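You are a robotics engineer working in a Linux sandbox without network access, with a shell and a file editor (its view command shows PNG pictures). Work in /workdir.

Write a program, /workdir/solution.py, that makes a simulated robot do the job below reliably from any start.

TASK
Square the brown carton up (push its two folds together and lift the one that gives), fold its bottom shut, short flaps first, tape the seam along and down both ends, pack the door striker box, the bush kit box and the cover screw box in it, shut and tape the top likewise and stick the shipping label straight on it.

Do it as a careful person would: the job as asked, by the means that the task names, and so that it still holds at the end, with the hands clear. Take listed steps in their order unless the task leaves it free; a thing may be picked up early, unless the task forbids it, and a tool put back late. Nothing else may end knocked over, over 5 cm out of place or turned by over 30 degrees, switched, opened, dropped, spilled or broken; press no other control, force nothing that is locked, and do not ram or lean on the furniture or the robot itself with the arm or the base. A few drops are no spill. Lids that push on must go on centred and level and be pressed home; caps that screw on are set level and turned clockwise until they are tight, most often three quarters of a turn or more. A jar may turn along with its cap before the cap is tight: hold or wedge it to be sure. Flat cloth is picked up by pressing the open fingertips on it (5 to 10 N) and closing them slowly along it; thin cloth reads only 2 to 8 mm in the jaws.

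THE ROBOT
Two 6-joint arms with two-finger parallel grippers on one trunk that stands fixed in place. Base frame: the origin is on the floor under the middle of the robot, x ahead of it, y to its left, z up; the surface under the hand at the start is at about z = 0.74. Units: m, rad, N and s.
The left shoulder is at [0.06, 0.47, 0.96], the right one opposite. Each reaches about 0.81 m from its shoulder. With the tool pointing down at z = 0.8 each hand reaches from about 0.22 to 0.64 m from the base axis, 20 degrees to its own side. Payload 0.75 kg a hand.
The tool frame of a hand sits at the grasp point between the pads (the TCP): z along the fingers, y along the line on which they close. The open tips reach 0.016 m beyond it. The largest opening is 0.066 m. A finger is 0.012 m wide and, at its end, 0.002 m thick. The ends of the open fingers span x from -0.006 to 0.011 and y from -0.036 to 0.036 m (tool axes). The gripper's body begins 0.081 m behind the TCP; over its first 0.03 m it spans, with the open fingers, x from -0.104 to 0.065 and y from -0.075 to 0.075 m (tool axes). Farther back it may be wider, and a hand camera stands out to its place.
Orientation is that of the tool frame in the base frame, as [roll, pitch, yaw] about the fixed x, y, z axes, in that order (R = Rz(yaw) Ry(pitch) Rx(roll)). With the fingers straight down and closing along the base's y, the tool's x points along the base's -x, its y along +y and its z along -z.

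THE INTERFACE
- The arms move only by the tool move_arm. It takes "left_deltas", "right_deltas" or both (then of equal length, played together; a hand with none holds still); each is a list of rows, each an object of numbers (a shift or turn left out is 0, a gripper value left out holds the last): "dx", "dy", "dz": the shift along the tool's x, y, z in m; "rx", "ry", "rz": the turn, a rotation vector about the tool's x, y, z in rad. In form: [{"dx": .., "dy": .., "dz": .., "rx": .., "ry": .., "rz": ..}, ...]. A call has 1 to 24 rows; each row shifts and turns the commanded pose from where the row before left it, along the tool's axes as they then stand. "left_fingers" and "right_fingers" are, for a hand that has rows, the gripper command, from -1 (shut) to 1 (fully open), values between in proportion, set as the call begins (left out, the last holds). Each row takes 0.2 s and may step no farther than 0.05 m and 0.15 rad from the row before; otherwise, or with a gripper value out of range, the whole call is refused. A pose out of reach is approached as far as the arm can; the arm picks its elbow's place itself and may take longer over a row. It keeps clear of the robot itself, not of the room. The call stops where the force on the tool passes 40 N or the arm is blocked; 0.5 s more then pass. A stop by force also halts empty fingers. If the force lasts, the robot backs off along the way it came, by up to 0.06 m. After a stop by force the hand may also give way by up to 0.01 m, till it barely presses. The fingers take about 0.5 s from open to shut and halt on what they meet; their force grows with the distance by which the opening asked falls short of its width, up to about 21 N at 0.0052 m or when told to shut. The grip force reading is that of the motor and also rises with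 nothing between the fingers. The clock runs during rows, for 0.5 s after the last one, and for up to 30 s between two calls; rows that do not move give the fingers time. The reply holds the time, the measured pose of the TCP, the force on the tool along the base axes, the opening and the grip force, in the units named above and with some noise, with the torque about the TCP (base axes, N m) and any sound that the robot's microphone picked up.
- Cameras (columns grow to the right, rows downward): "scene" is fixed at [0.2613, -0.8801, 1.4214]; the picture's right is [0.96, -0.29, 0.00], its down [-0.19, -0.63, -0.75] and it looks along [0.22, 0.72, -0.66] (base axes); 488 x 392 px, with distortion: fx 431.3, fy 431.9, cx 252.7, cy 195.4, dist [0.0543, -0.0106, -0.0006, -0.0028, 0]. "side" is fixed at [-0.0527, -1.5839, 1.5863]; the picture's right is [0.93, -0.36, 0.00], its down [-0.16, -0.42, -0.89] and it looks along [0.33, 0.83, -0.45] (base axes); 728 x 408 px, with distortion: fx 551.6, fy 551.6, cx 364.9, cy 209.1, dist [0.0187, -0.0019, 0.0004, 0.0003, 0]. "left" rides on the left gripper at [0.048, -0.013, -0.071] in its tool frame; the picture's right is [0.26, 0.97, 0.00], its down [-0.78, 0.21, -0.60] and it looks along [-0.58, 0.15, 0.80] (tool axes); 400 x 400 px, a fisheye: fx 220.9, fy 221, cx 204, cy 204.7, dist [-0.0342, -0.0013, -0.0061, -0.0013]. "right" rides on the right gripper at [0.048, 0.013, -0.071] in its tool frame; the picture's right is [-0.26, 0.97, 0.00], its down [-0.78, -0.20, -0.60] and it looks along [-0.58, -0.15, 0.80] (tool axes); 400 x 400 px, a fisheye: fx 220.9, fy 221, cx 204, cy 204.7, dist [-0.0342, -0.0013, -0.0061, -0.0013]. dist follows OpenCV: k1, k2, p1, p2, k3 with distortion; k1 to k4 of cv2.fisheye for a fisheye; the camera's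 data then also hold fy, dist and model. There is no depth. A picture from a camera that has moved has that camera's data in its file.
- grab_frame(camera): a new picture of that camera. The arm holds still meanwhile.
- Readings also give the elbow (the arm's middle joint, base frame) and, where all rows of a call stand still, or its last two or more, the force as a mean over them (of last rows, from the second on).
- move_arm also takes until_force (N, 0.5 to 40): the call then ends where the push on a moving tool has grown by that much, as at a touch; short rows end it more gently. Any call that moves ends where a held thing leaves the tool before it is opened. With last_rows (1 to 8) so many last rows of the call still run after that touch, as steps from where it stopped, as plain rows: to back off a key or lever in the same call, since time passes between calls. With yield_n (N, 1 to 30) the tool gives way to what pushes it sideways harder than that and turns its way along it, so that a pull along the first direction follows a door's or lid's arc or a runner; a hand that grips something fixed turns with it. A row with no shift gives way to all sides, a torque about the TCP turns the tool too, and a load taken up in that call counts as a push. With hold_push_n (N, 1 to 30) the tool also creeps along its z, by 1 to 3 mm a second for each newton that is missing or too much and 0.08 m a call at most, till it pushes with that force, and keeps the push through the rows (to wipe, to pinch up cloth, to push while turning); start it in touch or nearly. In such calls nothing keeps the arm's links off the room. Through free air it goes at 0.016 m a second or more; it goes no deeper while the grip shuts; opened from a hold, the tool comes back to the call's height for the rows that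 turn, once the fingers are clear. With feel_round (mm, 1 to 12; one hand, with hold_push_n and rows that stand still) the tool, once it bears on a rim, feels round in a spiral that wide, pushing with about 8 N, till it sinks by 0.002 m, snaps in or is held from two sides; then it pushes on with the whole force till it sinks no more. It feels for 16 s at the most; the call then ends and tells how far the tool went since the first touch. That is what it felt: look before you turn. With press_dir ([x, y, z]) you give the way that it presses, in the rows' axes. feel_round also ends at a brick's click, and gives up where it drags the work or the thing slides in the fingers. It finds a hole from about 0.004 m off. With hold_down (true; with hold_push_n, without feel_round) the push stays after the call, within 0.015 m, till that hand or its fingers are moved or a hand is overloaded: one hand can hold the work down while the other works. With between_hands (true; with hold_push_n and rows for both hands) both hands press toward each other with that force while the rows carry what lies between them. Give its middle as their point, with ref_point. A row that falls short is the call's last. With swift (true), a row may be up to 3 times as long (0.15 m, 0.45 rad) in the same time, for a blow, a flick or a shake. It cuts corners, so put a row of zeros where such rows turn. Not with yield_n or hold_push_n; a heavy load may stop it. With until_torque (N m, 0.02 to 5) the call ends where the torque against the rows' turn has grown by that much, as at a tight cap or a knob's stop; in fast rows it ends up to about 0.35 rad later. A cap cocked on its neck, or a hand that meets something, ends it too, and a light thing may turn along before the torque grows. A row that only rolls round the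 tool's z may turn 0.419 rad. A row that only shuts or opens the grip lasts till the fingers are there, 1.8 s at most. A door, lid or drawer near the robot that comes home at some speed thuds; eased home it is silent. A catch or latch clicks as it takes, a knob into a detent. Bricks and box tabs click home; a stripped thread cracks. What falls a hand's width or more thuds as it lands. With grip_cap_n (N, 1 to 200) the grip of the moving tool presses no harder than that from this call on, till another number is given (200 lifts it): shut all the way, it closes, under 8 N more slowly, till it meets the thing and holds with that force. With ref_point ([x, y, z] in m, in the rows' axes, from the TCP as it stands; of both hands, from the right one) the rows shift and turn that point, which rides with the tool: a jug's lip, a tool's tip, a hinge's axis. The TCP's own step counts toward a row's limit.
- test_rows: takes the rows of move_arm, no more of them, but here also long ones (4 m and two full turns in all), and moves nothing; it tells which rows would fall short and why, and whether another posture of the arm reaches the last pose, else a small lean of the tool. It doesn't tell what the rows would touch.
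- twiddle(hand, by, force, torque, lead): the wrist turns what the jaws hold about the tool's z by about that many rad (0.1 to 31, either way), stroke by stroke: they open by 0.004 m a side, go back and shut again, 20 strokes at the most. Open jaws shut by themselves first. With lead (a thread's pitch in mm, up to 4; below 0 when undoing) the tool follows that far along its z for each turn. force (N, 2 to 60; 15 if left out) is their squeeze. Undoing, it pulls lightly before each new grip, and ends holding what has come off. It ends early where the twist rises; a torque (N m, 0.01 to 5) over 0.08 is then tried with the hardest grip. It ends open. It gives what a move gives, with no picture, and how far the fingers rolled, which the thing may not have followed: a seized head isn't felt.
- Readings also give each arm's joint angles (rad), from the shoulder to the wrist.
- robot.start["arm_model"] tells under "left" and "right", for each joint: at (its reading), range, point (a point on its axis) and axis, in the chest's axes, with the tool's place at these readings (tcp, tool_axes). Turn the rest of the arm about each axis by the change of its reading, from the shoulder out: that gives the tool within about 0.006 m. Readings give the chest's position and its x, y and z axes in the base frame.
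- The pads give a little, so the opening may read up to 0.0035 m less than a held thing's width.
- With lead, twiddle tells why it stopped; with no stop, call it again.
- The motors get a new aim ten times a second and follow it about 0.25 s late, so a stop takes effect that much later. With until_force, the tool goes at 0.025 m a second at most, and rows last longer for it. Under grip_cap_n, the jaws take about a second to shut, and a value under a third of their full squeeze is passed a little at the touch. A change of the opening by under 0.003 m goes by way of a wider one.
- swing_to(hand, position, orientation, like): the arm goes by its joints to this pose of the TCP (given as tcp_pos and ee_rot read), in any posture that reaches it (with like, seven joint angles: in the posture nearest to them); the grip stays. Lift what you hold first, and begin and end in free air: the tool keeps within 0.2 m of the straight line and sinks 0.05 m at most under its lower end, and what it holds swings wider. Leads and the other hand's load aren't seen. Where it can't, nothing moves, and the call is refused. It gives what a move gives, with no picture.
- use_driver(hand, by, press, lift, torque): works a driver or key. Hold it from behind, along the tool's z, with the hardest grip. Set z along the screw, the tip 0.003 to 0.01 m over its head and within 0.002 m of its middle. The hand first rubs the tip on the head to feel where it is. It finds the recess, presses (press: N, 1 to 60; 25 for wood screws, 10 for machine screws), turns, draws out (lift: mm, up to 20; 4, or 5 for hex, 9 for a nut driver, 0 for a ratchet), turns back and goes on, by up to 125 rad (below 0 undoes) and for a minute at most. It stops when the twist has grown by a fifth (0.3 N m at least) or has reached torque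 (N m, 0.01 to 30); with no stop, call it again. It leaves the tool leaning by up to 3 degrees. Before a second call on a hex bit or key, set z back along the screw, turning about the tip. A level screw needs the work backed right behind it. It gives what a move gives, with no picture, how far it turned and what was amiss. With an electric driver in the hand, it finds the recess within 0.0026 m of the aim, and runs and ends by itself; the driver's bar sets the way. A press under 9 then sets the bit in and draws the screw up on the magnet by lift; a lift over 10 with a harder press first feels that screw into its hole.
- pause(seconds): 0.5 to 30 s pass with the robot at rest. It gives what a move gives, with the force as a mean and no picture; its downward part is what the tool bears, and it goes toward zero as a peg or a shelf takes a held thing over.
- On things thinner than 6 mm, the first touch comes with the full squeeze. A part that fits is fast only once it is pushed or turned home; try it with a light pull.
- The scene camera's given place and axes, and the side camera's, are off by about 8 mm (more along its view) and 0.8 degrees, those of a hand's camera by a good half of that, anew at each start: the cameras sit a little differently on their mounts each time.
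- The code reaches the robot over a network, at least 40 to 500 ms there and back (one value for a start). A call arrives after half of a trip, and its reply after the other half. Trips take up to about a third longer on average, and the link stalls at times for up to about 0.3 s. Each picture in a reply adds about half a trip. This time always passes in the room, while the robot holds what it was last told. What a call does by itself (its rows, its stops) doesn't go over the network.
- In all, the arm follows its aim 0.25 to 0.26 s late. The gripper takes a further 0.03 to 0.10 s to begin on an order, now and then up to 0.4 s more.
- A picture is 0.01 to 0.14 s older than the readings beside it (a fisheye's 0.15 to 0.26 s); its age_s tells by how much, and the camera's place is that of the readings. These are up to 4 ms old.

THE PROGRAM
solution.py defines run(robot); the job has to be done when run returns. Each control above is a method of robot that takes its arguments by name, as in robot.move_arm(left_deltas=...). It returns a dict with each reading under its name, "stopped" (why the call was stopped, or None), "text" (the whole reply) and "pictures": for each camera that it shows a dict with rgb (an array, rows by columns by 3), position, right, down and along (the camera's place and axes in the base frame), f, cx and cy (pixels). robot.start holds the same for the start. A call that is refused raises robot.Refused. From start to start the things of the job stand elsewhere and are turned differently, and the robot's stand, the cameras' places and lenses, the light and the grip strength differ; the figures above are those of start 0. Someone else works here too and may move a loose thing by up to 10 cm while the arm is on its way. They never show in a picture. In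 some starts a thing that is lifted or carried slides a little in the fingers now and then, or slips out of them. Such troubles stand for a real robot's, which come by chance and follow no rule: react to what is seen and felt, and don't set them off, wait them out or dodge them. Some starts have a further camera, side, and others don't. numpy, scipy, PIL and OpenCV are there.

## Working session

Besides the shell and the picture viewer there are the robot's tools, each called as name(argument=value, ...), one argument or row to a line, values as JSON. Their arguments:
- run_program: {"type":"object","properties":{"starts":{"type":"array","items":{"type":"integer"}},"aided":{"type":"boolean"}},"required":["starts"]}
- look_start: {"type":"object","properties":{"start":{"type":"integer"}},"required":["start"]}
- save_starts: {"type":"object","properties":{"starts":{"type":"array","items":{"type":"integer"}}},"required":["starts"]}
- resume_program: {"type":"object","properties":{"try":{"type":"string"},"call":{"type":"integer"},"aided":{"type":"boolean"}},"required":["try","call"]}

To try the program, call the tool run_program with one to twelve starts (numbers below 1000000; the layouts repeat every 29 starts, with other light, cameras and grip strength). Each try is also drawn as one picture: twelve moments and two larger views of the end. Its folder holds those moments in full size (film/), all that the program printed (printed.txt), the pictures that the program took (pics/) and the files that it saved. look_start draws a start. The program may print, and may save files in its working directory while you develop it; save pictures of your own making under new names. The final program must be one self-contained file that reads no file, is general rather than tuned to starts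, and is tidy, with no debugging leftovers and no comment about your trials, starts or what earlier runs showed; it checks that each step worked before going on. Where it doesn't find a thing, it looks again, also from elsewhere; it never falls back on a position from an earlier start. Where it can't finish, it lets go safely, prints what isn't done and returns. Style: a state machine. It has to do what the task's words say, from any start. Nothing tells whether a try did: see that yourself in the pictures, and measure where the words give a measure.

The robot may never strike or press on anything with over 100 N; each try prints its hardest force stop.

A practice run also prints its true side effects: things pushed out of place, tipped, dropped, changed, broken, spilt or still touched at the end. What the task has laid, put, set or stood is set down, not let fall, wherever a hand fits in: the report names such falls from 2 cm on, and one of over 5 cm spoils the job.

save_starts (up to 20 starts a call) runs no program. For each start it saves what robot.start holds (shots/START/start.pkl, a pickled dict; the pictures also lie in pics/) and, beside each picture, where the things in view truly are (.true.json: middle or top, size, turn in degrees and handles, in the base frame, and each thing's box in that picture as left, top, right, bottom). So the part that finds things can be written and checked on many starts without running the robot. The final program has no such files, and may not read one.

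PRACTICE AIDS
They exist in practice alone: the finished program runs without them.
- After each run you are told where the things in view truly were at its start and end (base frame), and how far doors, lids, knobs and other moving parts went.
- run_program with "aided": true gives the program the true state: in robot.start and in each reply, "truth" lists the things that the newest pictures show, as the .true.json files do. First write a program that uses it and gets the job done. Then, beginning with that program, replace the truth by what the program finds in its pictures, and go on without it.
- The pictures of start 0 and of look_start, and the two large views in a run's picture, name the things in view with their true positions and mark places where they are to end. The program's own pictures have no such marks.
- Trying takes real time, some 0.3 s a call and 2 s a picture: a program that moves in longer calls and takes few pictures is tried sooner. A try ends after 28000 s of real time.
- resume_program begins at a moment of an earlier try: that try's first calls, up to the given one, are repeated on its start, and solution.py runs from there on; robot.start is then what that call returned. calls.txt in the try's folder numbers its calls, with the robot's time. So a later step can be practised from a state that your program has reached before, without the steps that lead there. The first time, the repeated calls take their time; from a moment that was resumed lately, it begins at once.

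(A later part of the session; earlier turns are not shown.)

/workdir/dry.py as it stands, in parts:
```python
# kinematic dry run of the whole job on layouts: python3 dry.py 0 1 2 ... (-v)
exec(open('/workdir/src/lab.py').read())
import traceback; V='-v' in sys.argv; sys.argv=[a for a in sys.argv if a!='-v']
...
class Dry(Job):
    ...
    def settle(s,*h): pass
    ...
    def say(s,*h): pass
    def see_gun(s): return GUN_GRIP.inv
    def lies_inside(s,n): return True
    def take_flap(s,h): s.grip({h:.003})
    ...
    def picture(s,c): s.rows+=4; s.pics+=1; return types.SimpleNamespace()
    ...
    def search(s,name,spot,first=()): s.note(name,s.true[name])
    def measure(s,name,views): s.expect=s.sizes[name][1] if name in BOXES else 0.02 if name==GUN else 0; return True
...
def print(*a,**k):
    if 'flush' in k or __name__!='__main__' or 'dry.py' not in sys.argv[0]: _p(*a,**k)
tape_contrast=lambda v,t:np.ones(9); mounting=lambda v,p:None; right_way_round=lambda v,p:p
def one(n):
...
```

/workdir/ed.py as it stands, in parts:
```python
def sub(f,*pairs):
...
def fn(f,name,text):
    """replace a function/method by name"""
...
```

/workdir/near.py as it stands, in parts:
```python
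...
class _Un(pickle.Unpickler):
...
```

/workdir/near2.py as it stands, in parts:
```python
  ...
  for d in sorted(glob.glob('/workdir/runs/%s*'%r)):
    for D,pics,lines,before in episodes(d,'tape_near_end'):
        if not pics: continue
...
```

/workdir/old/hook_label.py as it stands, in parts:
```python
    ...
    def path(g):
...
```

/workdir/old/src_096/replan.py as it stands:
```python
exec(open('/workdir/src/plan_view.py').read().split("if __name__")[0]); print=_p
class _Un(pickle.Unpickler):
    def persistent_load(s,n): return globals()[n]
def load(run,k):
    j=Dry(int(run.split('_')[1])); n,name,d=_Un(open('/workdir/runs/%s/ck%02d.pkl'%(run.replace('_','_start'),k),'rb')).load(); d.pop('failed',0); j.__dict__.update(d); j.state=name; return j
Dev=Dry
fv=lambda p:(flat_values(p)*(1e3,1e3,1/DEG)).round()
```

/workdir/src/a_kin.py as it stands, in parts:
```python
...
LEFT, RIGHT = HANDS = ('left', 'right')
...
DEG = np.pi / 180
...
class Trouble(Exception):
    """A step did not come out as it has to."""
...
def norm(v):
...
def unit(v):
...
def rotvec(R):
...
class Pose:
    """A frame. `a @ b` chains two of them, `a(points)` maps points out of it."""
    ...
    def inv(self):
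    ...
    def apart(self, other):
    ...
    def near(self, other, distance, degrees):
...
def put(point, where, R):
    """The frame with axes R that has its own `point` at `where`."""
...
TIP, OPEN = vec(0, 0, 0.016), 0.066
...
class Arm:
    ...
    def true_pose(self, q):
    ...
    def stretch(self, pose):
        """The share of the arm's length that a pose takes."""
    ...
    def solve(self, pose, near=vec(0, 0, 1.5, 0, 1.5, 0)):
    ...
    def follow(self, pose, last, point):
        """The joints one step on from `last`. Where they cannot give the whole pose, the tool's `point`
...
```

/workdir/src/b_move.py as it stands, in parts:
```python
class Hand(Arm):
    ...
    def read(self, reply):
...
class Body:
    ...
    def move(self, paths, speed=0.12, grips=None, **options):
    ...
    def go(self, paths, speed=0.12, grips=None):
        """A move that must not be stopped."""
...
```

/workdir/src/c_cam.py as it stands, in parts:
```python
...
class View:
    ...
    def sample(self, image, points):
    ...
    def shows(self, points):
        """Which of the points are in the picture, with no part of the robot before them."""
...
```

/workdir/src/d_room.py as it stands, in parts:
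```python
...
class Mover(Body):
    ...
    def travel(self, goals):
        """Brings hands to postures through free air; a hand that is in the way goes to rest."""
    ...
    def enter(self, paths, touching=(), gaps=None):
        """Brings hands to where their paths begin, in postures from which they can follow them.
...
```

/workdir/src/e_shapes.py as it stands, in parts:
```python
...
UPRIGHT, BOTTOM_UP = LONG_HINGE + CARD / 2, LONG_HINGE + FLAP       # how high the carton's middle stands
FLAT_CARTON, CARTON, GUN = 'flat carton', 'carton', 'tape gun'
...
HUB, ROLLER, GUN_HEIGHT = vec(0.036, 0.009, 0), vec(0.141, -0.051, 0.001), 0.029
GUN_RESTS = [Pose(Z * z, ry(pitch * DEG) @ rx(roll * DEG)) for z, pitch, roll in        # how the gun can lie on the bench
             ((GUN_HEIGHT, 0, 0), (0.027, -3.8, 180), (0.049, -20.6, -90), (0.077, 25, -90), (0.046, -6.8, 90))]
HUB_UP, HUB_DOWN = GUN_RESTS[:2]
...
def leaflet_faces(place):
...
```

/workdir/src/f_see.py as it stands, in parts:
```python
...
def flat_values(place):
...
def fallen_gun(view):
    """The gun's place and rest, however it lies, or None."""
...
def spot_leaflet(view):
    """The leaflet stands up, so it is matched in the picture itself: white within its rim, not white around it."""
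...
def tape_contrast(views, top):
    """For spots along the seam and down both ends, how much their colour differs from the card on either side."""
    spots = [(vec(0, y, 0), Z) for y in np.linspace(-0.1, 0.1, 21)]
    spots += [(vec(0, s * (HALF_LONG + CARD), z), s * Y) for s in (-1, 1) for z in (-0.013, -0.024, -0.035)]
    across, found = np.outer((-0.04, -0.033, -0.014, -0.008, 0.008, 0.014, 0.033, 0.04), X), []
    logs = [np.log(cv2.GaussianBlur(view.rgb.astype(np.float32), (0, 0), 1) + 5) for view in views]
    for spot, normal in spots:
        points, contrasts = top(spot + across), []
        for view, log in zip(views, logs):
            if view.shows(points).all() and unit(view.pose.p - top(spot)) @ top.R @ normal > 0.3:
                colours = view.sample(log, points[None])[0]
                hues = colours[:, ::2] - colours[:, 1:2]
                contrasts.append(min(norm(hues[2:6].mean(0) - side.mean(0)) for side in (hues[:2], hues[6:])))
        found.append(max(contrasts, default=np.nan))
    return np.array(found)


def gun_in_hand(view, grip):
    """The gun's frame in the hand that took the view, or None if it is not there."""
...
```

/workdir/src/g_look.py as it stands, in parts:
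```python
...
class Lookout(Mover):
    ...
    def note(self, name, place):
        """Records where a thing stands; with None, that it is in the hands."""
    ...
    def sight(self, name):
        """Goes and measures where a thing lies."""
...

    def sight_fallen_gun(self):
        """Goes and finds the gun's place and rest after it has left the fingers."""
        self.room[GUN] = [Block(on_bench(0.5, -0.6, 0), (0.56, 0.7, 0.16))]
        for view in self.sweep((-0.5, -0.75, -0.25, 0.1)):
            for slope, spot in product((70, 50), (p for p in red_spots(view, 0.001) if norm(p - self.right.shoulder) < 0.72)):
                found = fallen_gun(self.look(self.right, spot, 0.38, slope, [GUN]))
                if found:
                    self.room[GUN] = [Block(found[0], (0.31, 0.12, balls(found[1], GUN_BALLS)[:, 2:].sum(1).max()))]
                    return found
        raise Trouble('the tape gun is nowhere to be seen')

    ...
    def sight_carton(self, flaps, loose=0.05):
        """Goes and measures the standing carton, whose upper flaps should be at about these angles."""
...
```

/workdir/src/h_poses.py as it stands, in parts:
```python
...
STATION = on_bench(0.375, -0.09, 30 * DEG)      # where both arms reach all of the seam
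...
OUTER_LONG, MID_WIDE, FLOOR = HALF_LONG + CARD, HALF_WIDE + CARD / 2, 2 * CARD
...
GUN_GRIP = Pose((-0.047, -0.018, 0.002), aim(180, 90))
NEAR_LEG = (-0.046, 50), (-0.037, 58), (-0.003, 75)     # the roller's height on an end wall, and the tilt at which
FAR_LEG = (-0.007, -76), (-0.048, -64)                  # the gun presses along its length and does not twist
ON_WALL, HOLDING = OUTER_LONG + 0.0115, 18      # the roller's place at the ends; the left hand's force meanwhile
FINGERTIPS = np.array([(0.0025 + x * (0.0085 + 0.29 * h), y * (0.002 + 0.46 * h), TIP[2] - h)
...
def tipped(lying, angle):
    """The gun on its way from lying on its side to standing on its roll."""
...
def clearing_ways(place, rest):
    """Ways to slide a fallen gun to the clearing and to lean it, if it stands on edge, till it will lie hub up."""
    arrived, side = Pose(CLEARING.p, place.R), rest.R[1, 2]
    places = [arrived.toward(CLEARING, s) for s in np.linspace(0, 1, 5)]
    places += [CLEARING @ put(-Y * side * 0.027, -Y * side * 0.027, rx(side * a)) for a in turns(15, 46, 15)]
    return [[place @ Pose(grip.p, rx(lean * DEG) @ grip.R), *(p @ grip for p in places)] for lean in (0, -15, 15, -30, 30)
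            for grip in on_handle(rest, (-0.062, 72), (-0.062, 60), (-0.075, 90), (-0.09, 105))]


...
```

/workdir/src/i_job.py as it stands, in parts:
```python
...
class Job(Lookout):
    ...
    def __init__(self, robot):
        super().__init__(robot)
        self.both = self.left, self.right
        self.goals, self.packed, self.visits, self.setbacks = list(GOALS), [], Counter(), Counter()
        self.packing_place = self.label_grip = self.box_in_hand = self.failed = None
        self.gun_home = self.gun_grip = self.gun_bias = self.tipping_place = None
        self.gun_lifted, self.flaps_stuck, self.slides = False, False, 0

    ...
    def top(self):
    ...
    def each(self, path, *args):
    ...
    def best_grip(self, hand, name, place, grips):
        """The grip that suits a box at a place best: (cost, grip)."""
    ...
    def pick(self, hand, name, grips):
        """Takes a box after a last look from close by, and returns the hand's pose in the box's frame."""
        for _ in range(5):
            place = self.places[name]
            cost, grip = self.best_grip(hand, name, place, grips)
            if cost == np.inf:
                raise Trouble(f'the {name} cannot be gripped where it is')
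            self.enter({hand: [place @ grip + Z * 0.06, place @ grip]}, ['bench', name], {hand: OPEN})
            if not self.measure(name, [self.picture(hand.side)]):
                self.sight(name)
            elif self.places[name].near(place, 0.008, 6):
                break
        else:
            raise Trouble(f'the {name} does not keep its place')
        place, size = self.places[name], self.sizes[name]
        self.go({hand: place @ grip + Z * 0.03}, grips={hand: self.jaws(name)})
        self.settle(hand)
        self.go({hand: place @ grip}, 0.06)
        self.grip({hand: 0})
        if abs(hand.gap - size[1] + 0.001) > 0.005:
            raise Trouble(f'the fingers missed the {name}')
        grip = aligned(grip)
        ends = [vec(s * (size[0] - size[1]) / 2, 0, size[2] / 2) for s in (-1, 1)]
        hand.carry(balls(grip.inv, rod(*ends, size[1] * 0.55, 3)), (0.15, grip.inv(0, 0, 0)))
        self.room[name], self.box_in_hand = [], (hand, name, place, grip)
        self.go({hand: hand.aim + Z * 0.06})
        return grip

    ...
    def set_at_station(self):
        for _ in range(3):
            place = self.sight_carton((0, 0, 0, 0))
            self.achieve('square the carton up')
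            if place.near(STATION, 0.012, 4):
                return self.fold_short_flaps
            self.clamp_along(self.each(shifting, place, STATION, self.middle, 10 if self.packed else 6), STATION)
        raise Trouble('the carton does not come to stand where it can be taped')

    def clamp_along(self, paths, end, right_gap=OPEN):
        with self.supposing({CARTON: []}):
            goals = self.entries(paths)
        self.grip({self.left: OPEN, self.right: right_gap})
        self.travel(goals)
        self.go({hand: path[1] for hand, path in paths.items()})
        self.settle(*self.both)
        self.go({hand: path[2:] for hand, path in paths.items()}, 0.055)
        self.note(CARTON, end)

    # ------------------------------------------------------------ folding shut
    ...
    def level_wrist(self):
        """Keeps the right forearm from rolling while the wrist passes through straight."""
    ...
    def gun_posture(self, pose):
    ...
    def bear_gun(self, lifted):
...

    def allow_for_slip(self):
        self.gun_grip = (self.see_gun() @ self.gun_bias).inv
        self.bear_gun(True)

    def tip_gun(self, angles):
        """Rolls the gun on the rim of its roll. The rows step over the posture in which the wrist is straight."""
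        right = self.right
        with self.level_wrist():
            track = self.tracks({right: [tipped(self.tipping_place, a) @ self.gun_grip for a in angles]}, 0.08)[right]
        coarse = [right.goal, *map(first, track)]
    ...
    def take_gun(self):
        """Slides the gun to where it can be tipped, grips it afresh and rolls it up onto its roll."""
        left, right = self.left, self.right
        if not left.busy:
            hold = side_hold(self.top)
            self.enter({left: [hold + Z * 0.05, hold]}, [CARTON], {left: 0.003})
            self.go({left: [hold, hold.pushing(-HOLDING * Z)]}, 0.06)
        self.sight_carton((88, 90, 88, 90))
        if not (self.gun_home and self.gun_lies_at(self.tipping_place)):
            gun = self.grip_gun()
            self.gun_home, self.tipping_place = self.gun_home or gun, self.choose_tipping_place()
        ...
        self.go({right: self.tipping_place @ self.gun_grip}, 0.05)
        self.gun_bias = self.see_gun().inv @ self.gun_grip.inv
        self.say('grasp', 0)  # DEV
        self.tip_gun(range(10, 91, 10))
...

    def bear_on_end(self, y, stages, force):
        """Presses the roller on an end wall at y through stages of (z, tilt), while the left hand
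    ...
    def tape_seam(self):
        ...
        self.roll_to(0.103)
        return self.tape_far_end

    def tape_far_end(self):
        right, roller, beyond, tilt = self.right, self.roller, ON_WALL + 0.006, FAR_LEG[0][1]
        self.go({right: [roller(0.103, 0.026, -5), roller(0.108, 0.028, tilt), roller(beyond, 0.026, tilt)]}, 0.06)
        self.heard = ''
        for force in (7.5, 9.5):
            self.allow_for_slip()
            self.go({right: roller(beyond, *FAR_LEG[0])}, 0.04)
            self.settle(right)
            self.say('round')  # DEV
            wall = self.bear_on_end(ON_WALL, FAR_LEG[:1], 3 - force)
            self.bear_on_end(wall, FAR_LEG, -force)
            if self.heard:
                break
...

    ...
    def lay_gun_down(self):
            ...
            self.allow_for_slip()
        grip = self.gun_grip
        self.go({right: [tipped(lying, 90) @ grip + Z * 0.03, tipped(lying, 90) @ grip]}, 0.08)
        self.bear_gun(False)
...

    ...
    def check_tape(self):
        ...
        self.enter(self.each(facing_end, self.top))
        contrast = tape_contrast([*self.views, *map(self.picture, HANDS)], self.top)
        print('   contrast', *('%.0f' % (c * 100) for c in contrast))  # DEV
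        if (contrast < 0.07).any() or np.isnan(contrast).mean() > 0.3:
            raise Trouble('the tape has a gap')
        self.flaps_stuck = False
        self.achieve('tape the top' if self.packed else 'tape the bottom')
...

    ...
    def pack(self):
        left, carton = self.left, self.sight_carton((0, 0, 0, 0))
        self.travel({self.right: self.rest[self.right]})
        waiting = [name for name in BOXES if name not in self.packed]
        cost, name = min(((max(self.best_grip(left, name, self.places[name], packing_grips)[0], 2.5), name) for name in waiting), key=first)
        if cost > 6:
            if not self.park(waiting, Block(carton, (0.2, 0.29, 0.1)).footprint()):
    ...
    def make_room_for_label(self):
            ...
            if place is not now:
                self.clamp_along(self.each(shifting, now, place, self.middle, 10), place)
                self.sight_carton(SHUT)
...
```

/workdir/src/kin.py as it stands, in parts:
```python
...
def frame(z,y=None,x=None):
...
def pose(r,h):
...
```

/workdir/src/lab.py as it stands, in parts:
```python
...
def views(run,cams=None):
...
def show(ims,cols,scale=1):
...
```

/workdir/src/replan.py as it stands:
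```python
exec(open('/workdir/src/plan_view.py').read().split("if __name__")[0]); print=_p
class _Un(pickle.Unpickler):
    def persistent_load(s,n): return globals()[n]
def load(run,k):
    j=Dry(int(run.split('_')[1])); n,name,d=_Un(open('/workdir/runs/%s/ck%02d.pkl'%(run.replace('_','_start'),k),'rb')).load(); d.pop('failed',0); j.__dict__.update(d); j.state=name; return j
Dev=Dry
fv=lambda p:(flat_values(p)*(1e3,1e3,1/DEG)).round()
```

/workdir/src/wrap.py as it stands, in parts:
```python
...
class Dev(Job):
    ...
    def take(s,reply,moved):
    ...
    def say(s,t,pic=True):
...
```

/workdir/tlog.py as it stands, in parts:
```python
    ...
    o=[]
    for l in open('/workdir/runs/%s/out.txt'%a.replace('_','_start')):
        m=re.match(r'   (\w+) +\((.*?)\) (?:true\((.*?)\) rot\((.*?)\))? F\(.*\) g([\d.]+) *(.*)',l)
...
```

View /workdir/v/m.png

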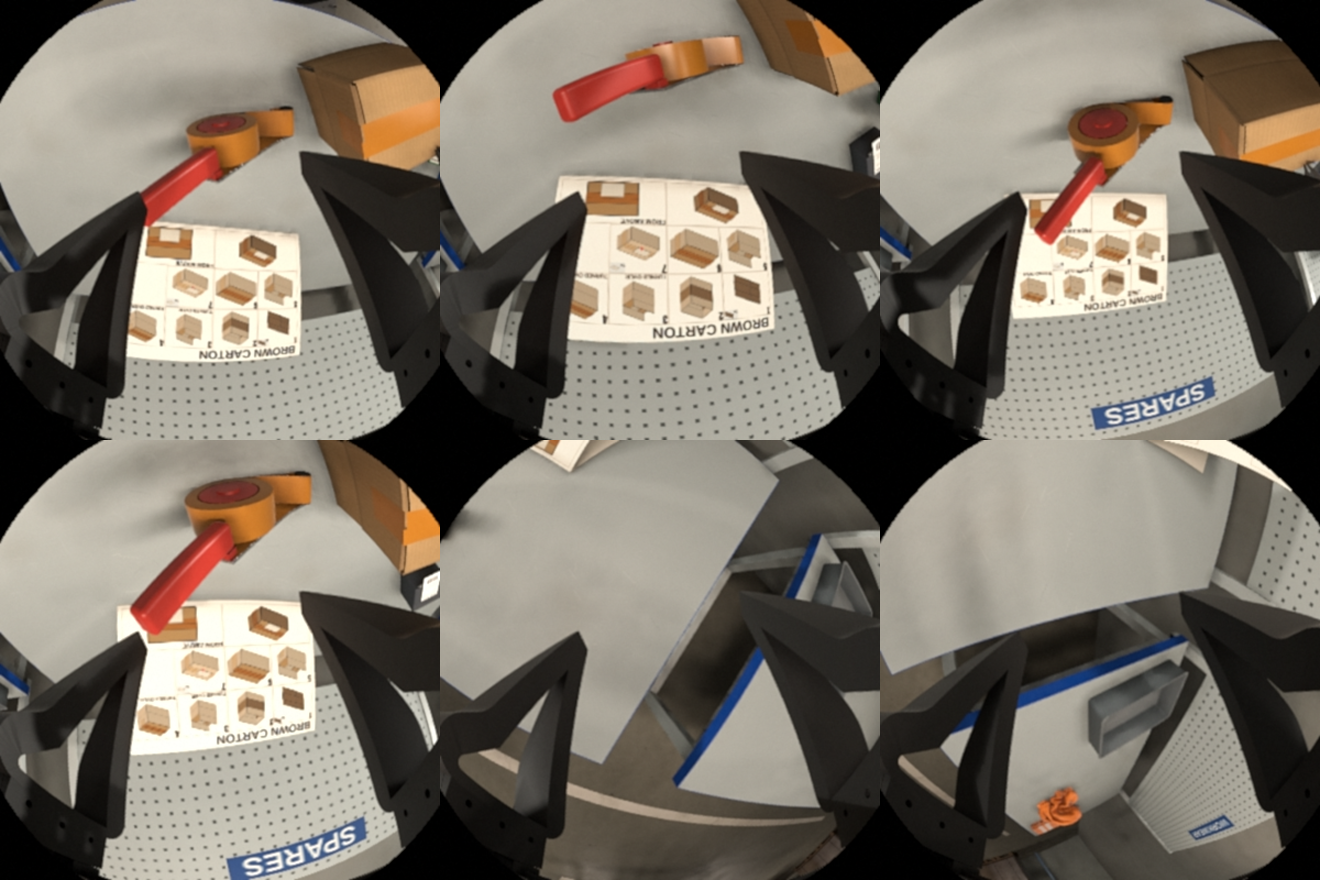

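```bash
cd /workdir; export OMP_NUM_THREADS=1 OPENBLAS_NUM_THREADS=1; python3 - <<'E'
from ed import *
sub('e',"""             ((GUN_HEIGHT, 0, 0), (0.027, -3.8, 180), (0.049, -20.6, -90), (0.077, 25, -90), (0.046, -6.8, 90))]""",
"""             ((GUN_HEIGHT, 0, 0), (0.027, -3.8, 180), (0.049, -20.6, -90), (0.077, 25, -90), (0.087, 48.5, -90), (0.046, -6.8, 90))]""")
sub('h',"(-0.075, 90), (-0.09, 105))]","(-0.075, 90), (-0.09, 105), (-0.07, 45))]")
sub('i',"self.gun_home = self.gun_grip = self.gun_bias = self.tipping_place = None","self.gun_home = self.gun_grip = self.tipping_place = None",
"        self.gun_bias = self.see_gun().inv @ self.gun_grip.inv\n","")
fn('i','see_gun','')
fn('i','allow_for_slip','''
    def allow_for_slip(self):
        """Measures with the hand's own camera how the gun sits in the fingers."""
        seen = gun_in_hand(self.picture(RIGHT), GUN_GRIP)
        if seen is None:
            raise Trouble('the tape gun sits askew in the fingers')
        self.gun_grip = seen.inv
        self.bear_gun(True)
''')
sub('dry.py',"    def see_gun(s): return GUN_GRIP.inv\n","","tape_contrast=lambda","gun_in_hand=lambda v,g:g.inv; tape_contrast=lambda")
# last look
sub('i','''        """Takes a box after a last look from close by, and returns the hand's pose in the box's frame."""
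        for _ in range(5):
            place = self.places[name]
            cost, grip = self.best_grip(hand, name, place, grips)
            if cost == np.inf:
                raise Trouble(f'the {name} cannot be gripped where it is')
            self.enter({hand: [place @ grip + Z * 0.06, place @ grip]}, ['bench', name], {hand: OPEN})
            if not self.measure(name, [self.picture(hand.side)]):
                self.sight(name)
            elif self.places[name].near(place, 0.008, 6):
                break
        else:
            raise Trouble(f'the {name} does not keep its place')
''','''        """Takes a box after a last look from close by, and returns the hand's pose in the box's frame."""
        for place in self.approaches(hand, name):
            cost, grip = self.best_grip(hand, name, place, grips)
            if cost == np.inf:
                raise Trouble(f'the {name} cannot be gripped where it is')
            self.enter({hand: [place @ grip + Z * 0.06, place @ grip]}, ['bench', name], {hand: OPEN})
''','''        for _ in range(5):
            place = self.places[GUN]
            self.travel({right: self.gun_posture((place + Z * (GUN_HEIGHT + 0.09)) @ GUN_GRIP)})
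            if not self.measure(GUN, [self.picture(RIGHT)]):
                self.sight(GUN)
            elif self.places[GUN].near(place, 0.01, 10):
                break
        else:
            raise Trouble('the tape gun does not keep its place')
''','''        for place in self.approaches(right, GUN):
            self.travel({right: self.gun_posture((place + Z * (GUN_HEIGHT + 0.09)) @ GUN_GRIP)})
''')
sub('g','''    def sight_fallen_gun(self):''','''    def approaches(self, hand, name):
        """Yields the place of a thing for a hand to go to, till a look from there finds that it has not been moved."""
        confirmed = False
        for _ in range(5):
            place = self.places[name]
            yield place
            if not (self.measure(name, [self.picture(hand.side)]) or confirmed):
                confirmed = self.sight(name).near(place, 0.01, 8)
            elif self.places[name].near(place, 0.01, 8):
                return
        raise Trouble(f'the {name} does not keep its place')

    def sight_fallen_gun(self):''')
E
python3 - <<'E'
exec(open('src/lab.py').read())
V=[v for v in views('096_72',['right']) if 370<=v.n<=379]
for v in V: r=fallen_gun(v); print(r and GUN_RESTS.index(r[1]))
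E
python3 - <<'E'
import sys; sys.argv=['x']
exec(open('src/replan.py').read())
import re
for r in ('096_66','096_76'):
    txt=open('runs/%s/out.txt'%r.replace('_','_start')).read()
    k=int(re.search(r'cannot follow.*?\[(\d+)\] trouble',txt,re.S)[1])
    j=load(r,k); h=j.right; print(r,k,h.goal.round(2),(rotvec((GUN_GRIP.inv@j.gun_grip).R)/DEG).round(1),fv(j.tipping_place),h.zeros.round(3))
    q=h.goal
    with j.level_wrist():
        for a in range(80,-1,-8):
            p=tipped(j.tipping_place,a)@j.gun_grip; s=h.solve(p,q); q2=h.follow(p,q,h.bears_at); print(a,None if q2 is None else (q2.round(2),round(h.true_pose(q2).apart(p)[1],2)),s is not None and s.round(2),round(h.stretch(p),2))
            if q2 is None: break
            q=q2
E
```

```text
   fallen 0 0.63 [0.3] [ 529. -371.  121.]
   fallen 1 0.6 [0.3] [ 608. -398.  -37.]
   fallen 2 0.68 [0.46] [ 530. -376.  132.]
   fallen 3 0.64 [0.38] [ 527. -368.  -36.]
   fallen 4 0.57 [0.25] [ 475. -313.   84.]
   fallen 5 0.64 [0.33] [ 530. -373.  135.]
   fallen 0 0.61 [0.36] [ 526. -369.  127.]
   fallen 1 0.6 [0.29] [ 560. -430.  157.]
   fallen 2 0.68 [0.47] [ 530. -376.  132.]
   fallen 3 0.71 [0.51] [ 508. -368.  116.]
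   fallen 4 0.75 [0.82] [ 497. -364.  101.]
   fallen 5 0.68 [0.34] [ 531. -372.  136.]
4
   fallen 0 0.49 [0.24] [ 538. -429.  -70.]
   fallen 1 0.52 [0.37] [ 544. -422.  -53.]
   fallen 2 0.65 [0.49] [ 516. -421.  -72.]
   fallen 3 0.68 [0.58] [ 519. -429.  -73.]
   fallen 4 0.74 [0.55] [ 519. -439.  -69.]
   fallen 5 0.65 [0.47] [ 515. -420.  -73.]
None
   fallen 0 0.56 [0.35] [ 554. -351.  152.]
   fallen 1 0.51 [0.35] [ 565. -348.  176.]
   fallen 2 0.61 [0.42] [ 532. -354.  176.]
   fallen 3 0.7 [0.49] [ 520. -363.  136.]
   fallen 4 0.7 [0.79] [ 495. -363.  101.]
   fallen 5 0.62 [0.4] [ 526. -352.  178.]
4
   fallen 0 0.64 [0.34] [ 544. -366.  127.]
   fallen 1 0.6 [0.31] [ 584. -337.  -28.]
   fallen 2 0.63 [0.41] [ 538. -369.  142.]
   fallen 3 0.7 [0.4] [ 619. -448.  -22.]
   fallen 4 0.63 [0.26] [ 512. -394.   31.]
   fallen 5 0.61 [0.31] [ 542. -371.  161.]
   fallen 0 0.63 [0.34] [ 544. -365.  128.]
   fallen 1 0.61 [0.31] [ 584. -337.  -28.]
   fallen 2 0.65 [0.41] [ 538. -370.  143.]
   fallen 3 0.74 [0.4] [ 514. -366.  126.]
   fallen 4 0.75 [0.74] [ 496. -363.  101.]
   fallen 5 0.65 [0.32] [ 540. -363.  151.]
4
096_66 16 [-0.08  0.65  2.49  0.28 -1.52  1.19] [ 5.  -3.7 -1.2] [ 563. -557.   77.] [ 0.007  0.    -0.006 -0.027  0.012 -0.033]
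80 (array([-0.1 ,  0.53,  2.46,  0.29, -1.22,  1.19]), 0.05) [-0.06  0.52  2.46  0.37 -1.2   1.15] 0.43
72 (array([-0.12,  0.46,  2.4 ,  0.3 , -0.95,  1.18]), 0.08) [-0.06  0.44  2.4   0.46 -0.94  1.09] 0.45
64 (array([-0.15,  0.41,  2.33,  0.31, -0.71,  1.18]), 0.11) [-0.07  0.39  2.32  0.59 -0.7   0.98] 0.49
56 (array([-0.18,  0.4 ,  2.24,  0.32, -0.47,  1.17]), 0.14) [-0.09  0.38  2.22  0.81 -0.48  0.76] 0.53
48 (array([-0.21,  0.42,  2.14,  0.33, -0.25,  1.18]), 0.17) [-0.12  0.39  2.11  1.28 -0.32  0.29] 0.58
40 (array([-0.25,  0.45,  2.02,  0.34, -0.04,  1.18]), 0.21) [-0.14  0.43  1.98 -1.09  0.28  2.66] 0.63
32 (array([-0.28,  0.51,  1.89,  0.33,  0.17,  1.21]), 0.24) [-0.17  0.49  1.83 -0.54  0.4   2.11] 0.68
24 (array([-0.3 ,  0.58,  1.75,  0.32,  0.37,  1.24]), 0.26) [-0.19  0.57  1.68 -0.29  0.58  1.86] 0.74
16 (array([-0.32,  0.67,  1.6 ,  0.31,  0.59,  1.27]), 0.28) [-0.21  0.67  1.51 -0.17  0.78  1.73] 0.79
8 (array([-0.34,  0.78,  1.43,  0.3 ,  0.81,  1.31]), 0.3) [-0.23  0.78  1.32 -0.09  0.99  1.65] 0.85
0 None [-0.25  0.91  1.1  -0.04  1.21  1.6 ] 0.9
096_76 37 [-0.08  0.67  2.47  0.26 -1.56  1.29] [ 3.8 -4.6  3.4] [ 564. -559.   77.] [ 0.003 -0.005 -0.002 -0.01   0.025 -0.056]
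80 (array([-0.1 ,  0.55,  2.44,  0.27, -1.26,  1.29]), 0.05) [-0.06  0.54  2.44  0.35 -1.24  1.26] 0.44
72 (array([-0.12,  0.48,  2.39,  0.28, -1.  ,  1.29]), 0.08) [-0.06  0.47  2.39  0.44 -0.99  1.2 ] 0.46
64 (array([-0.15,  0.44,  2.32,  0.29, -0.76,  1.28]), 0.11) [-0.07  0.42  2.31  0.56 -0.75  1.09] 0.49
56 (array([-0.18,  0.42,  2.23,  0.3 , -0.52,  1.28]), 0.14) [-0.09  0.4   2.22  0.76 -0.53  0.9 ] 0.53
48 (array([-0.21,  0.43,  2.13,  0.31, -0.3 ,  1.28]), 0.17) [-0.11  0.41  2.11  1.17 -0.36  0.49] 0.58
40 (array([-0.24,  0.47,  2.02,  0.32, -0.1 ,  1.28]), 0.21) [-0.14  0.44  1.98  1.9  -0.31 -0.24] 0.63
32 (array([-0.27,  0.52,  1.9 ,  0.31,  0.11,  1.31]), 0.24) [-0.16  0.5   1.84 -0.64  0.36  2.3 ] 0.68
24 (array([-0.3 ,  0.59,  1.76,  0.3 ,  0.32,  1.34]), 0.27) [-0.19  0.58  1.69 -0.35  0.54  2.01] 0.73
16 (array([-0.32,  0.68,  1.61,  0.29,  0.53,  1.37]), 0.29) [-0.21  0.67  1.52 -0.21  0.73  1.86] 0.79
8 None [-0.23  0.78  1.34 -0.13  0.94  1.77] 0.84
```

```bash
cd /workdir; export OMP_NUM_THREADS=1 OPENBLAS_NUM_THREADS=1; python3 - <<'E'
exec(open('src/lab.py').read())
V={v.n:v for v in views('096_72',['right'])}
v=V[373]; p=spot_leaflet(v); print(flat_values(p))
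c=leaflet_faces(p)[0]; m=c.mean(0); a=(c[0]-c[1])/2; b=(c[0]-c[3])/2
u,w=np.meshgrid(np.linspace(1.05,-1.05,1260),np.linspace(1.05,-1.05,900))
show([v.sample(v.rgb,m+u[...,None]*b+w[...,None]*a)],1)
E
```

```text
[ 0.72942857 -0.33428571 -0.17714286]
```

View /workdir/v/m.png

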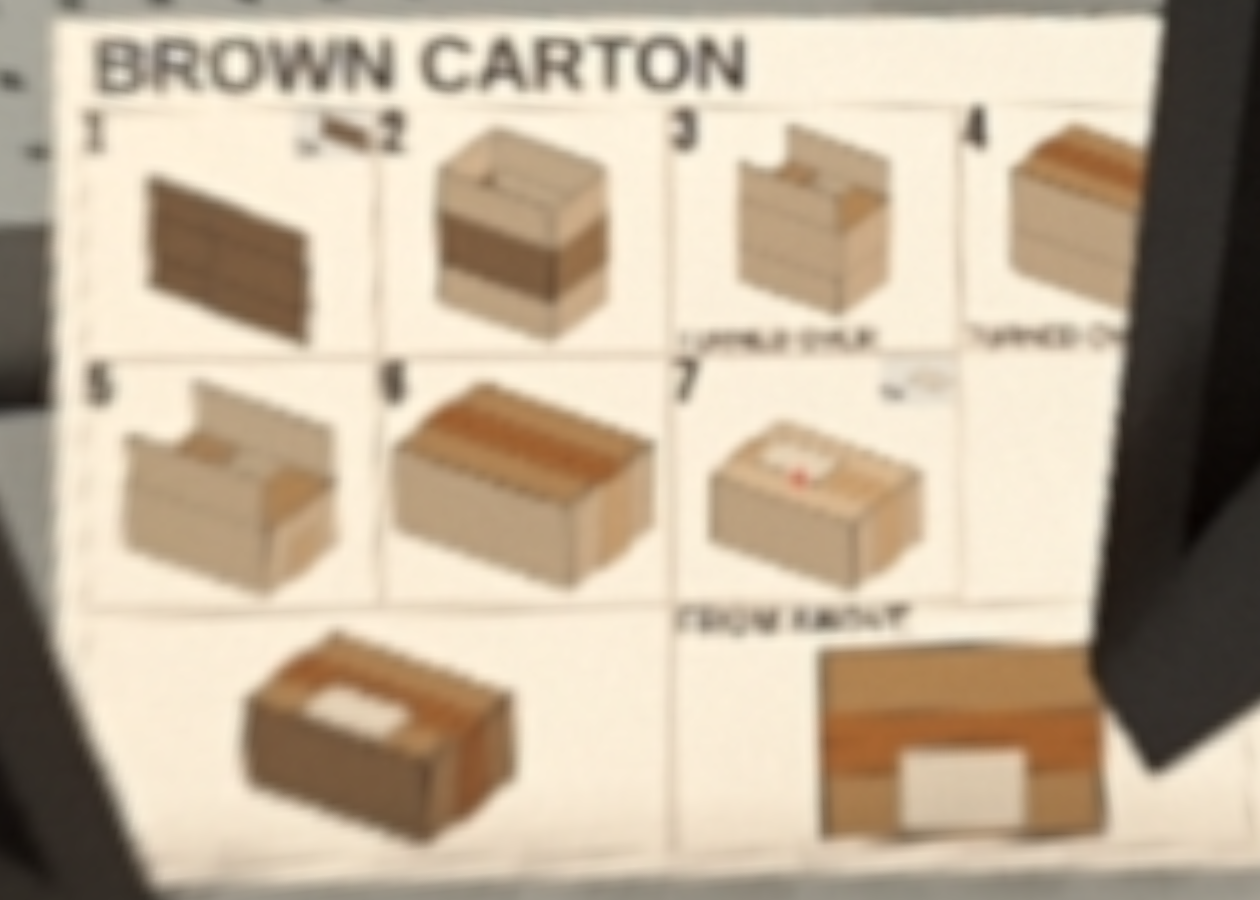

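```bash
cd /workdir; export OMP_NUM_THREADS=1 OPENBLAS_NUM_THREADS=1; python3 - <<'E'
from ed import *
sub('h',"""NEAR_LEG = (-0.046, 50), (-0.037, 58), (-0.003, 75)     # the roller's height on an end wall, and the tilt at which
FAR_LEG = (-0.007, -76), (-0.048, -64)                  # the gun presses along its length and does not twist
""","""NEAR_LEG = (-0.046, 50), (-0.037, 58), (-0.003, 75)         # the roller's height on an end wall and the gun's tilt: as level
FAR_LEG = (-0.007, -76), (-0.026, -70), (-0.046, -64)       # as there is room for, so that it does not twist in the fingers
""")
fn('i','tape_near_end','''
    def press_tape(self, y, stage, forces):
        """Presses harder and harder till the tape is heard to take."""
        self.heard = ''
        for force in forces:
            felt = self.bear_on_end(y, [stage], force)
            if 'rip' in self.heard:
                break
        return felt

    def tape_near_end(self):
        """Sticks the tape on at the foot of its leg, then rolls up the wall where that was felt."""
        self.go({self.right: self.roller(-ON_WALL - 0.007, *NEAR_LEG[0])}, 0.05)
        self.settle(self.right)
        wall = self.press_tape(-ON_WALL, NEAR_LEG[0], range(3, 16, 2))
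        if 'rip' not in self.heard:
            raise Trouble('the tape does not take on the carton')
        edge = self.bear_on_end(wall, NEAR_LEG, 7)
        self.bear_on_end(edge - 0.004, NEAR_LEG[-1:], 0)
        self.note(CARTON, self.places[CARTON] @ Pose(Y * np.clip(wall + ON_WALL - 0.002, -0.012, 0.012)))
        return self.tape_seam
''')
fn('i','tape_far_end','''
    def tape_far_end(self):
        right, roller, wall, level = self.right, self.roller, ON_WALL, FAR_LEG[0][1]
        self.go({right: [roller(0.103, 0.026, -5), roller(0.108, 0.028, level), roller(wall + 0.006, 0.026, level)]}, 0.06)
        self.allow_for_slip()
        self.go({right: roller(wall + 0.006, *FAR_LEG[0])}, 0.04)
        self.settle(right)
        self.say('round')  # DEV
        for (z, tilt), least in zip(FAR_LEG, (5, 7, 7)):
            wall = self.press_tape(wall, (z, tilt if self.packed else level), range(-least, -15, -3))
        return self.lay_gun_down if 'snap' in self.heard else self.cut_tape
''')
sub('i',"""        grip = self.gun_grip
        self.go({right: [tipped(lying, 90)""","""        self.gun_grip = grip = put(self.gun_grip.inv(HUB), HUB, GUN_GRIP.R)
        self.go({right: [tipped(lying, 90)""",
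"""        self.go({hand: path[2:] for hand, path in paths.items()}, 0.055)
        self.note(CARTON, end)
""","""        self.go({hand: path[2:-5] for hand, path in paths.items()}, 0.055)
        self.move({hand: path[-5:-3] for hand, path in paths.items()}, 0.04)       # a stop means that the carton is down
        self.move({hand: path[-3:] for hand, path in paths.items()}, 0.055)
        self.note(CARTON, end)
""",
"""        left, carton = self.left, self.sight_carton((0, 0, 0, 0))
""","""        left, carton = self.left, self.sight_carton((0, 0, 0, 0))
        if not carton.near(self.packing_place, 0.035, 15):
            self.shift_carton(self.packing_place)
            return self.pack
""",
"""            self.clamp_along(self.each(shifting, place, STATION, self.middle, 10 if self.packed else 6), STATION)
        raise Trouble('the carton does not come to stand where it can be taped')
""","""            self.shift_carton(STATION)
        raise Trouble('the carton does not come to stand where it can be taped')

    def shift_carton(self, end):
        self.clamp_along(self.each(shifting, self.places[CARTON], end, self.middle, 10 if self.packed else 6), end)
""",
"self.clamp_along(self.each(shifting, now, place, self.middle, 10), place)","self.shift_carton(place)")
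sub('f',"for s in (-1, 1) for z in (-0.013, -0.024, -0.035)]","for z in np.linspace(-0.013, -0.049, 19) for s in (-1, 1)]")
E
python3 - <<'E'
import sys; sys.argv=['x']
exec(open('near.py').read())
for d in sorted(glob.glob('runs/096*')):
    txt=open(d+'/out.txt').read(); V=None
    for m in re.finditer(r'\[(\d+)\] check_tape #(\d+)(.*?)(?=^\[(\d+)\] \w+ #(\d+))',txt,re.S|re.M):
        V=V or views(d[5:])
        D=_Un(open(d+'/ck%02d.pkl'%int(m[4]),'rb')).load()[2]; top=D['places'][CARTON]+Z*(D['middle']+UPRIGHT)
        c=tape_contrast([v for v in V if int(m[2])<v.n<=int(m[5])][:5],top)
        print(d[-2:],'top' if D['packed'] else 'bot','near min %.0f nan %d'%(np.nanmin(c[21::2])*100,np.isnan(c[21::2]).sum()),'far',*('%.0f'%(x*100) for x in c[22::2]))
E
```

```text
66 bot near min 42 nan 11 far 64 62 57 47 32 17 6 3 1 1 2 1 1 1 1 1 2 1 1
66 bot near min 41 nan 11 far 57 53 46 35 22 11 4 4 2 2 2 1 1 1 1 1 1 1 1
66 bot near min 40 nan 11 far 55 54 52 50 50 50 48 47 47 49 49 49 49 49 49 50 51 52 50
66 top near min 43 nan 10 far 45 45 45 46 45 44 43 46 46 47 47 46 47 45 46 46 44 44 47
68 bot near min 24 nan 0 far 64 63 61 59 59 59 59 59 59 59 59 60 61 62 63 63 63 63 62
68 top near min 26 nan 0 far 54 54 55 55 38 22 13 6 2 2 2 1 2 2 2 3 5 21 43
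68 top near min 27 nan 0 far 51 51 51 52 52 53 53 52 51 53 50 51 52 51 51 49 48 48 48
69 bot near min 32 nan 0 far 61 62 63 62 61 60 59 59 59 60 60 60 59 59 59 59 59 59 58
69 top near min 31 nan 0 far 35 34 33 31 30 29 28 28 27 49 48 48 48 46 46 45 45 45 45
72 bot near min 18 nan 7 far 65 65 65 64 63 62 60 59 59 58 58 58 57 58 59 59 59 59 58
72 top near min 22 nan 8 far 47 46 46 45 43 42 54 53 53 53 53 53 53 52 52 51 51 51 51
76 bot near min 34 nan 13 far 1 1 1 1 1 1 1 1 1 1 1 1 1 1 1 0 0 1 1
76 bot near min 36 nan 11 far 63 62 62 62 61 61 61 61 60 59 58 58 58 57 56 56 56 56 55
77 bot near min 41 nan 11 far 63 64 64 63 63 61 60 59 58 58 58 58 57 57 56 56 56 57 57
81 bot near min 23 nan 8 far 62 63 63 62 62 63 63 63 62 61 60 57 54 45 32 22 14 8 4
81 top near min 27 nan 9 far 52 54 54 55 55 54 54 53 52 53 53 52 52 52 44 24 18 12 7
83 bot near min 33 nan 9 far 64 64 63 63 63 62 62 62 62 63 63 64 64 65 65 65 65 66 65
83 top near min 38 nan 9 far 54 54 54 54 54 53 53 53 53 53 53 53 54 54 55 55 55 55 54
86 bot near min 32 nan 9 far 61 61 61 60 59 58 57 58 58 57 57 58 58 59 59 60 60 59 58
86 top near min 36 nan 10 far 52 54 54 53 52 51 52 51 51 50 50 50 49 48 47 47 48 49 50
```

```bash
cd /workdir; python3 - <<'E'
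import glob,re,numpy as np
o=[]
for f in sorted(glob.glob('runs/08[6-9]*/out.txt')+glob.glob('runs/09*/out.txt')):
    for l in re.findall(r'contrast (.*)',open(f).read()):
        c=np.array(l.split(),float); o.append('%s:%d/%d/%d/%d'%(f[5:8]+f[14:16],np.nanmedian(c),np.nanmin(c[:21]),np.nanmin(np.r_[c[21:24],99]),np.nanmin(np.r_[c[24:],99])))
print(*o)
E
```

```text
08631:61/44/31/49 08632:59/29/39/37 08635:57/39/22/52 08636:53/33/14/52 08644:60/52/27/0 08644:60/52/27/0 08645:12/0/12/1 08645:40/0/12/1 08646:42/0/38/0 08646:50/23/32/47 08649:56/0/8/0 08649:58/54/9/1 08649:57/51/11/56 08655:28/0/26/1 08655:60/52/31/60 08656:60/45/30/68 09538:57/56/35/56 09666:53/49/42/1 09666:52/49/42/1 09666:54/50/40/49 09666:54/35/43/43 09668:56/52/25/59 09668:57/53/28/1 09668:58/52/27/51 09669:61/55/34/60 09669:63/57/31/29 09672:58/55/18/58 09672:61/38/22/42 09676:47/0/99/1 09676:61/51/37/58 09677:56/34/41/58 09681:63/60/24/57 09681:57/50/30/52 09683:62/44/34/62 09683:64/35/39/53 09686:60/44/32/58 09686:63/60/37/50
```

```bash
cd /workdir; export OMP_NUM_THREADS=1 OPENBLAS_NUM_THREADS=1; python3 - <<'E'
from ed import *
fn('f','tape_contrast','''
def taped(views, top, start, end, normal):
    """Whether a line on the carton differs in colour, all along, from the card on either side of it."""
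    across, found = np.outer((-0.04, -0.033, -0.014, -0.008, 0.008, 0.014, 0.033, 0.04), X), []
    logs = [np.log(cv2.GaussianBlur(view.rgb.astype(np.float32), (0, 0), 1) + 5) for view in views]
    for spot in np.linspace(start, end, 21):
        points, contrasts = top(spot + across), []
        for view, log in zip(views, logs):
            if view.shows(points).all() and unit(view.pose.p - top(spot)) @ top.R @ normal > 0.3:
                colours = view.sample(log, points[None])[0]
                hues = colours[:, ::2] - colours[:, 1:2]
                contrasts.append(min(norm(hues[2:6].mean(0) - side.mean(0)) for side in (hues[:2], hues[6:])))
        found += sorted(contrasts)[-1:]
    print('   taped', len(found), *('%.0f' % (c * 100) for c in np.percentile(found or [0], (0, 50))))  # DEV
    return len(found) > 3 and min(found) > max(0.06, 0.3 * np.median(found))
''')
sub('i',"""        contrast = tape_contrast([*self.views, *map(self.picture, HANDS)], self.top)
        print('   contrast', *('%.0f' % (c * 100) for c in contrast))  # DEV
        if (contrast < 0.07).any() or np.isnan(contrast).mean() > 0.3:
            raise Trouble('the tape has a gap')
""","""        views, leg = [*self.views, *map(self.picture, HANDS)], 0.05 if self.setbacks['check_tape'] < 2 else 0.034
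        lines = [(-0.1 * Y, 0.1 * Y, Z)] + [(end * OUTER_LONG - Z * 0.013, end * OUTER_LONG - Z * leg, end) for end in (-Y, Y)]
        if not all(taped(views, self.top, *line) for line in lines):
            raise Trouble('the tape has a gap')
""")
sub('dry.py',"tape_contrast=lambda v,t:np.ones(9)","taped=lambda *a:True")
E
python3 dry.py 8; ./mk.py fails=6 limit=3000
```

```text
8 OK park-lb, push-f-lr(100,12) t937 p93 cpu22
built 2535 lines
```

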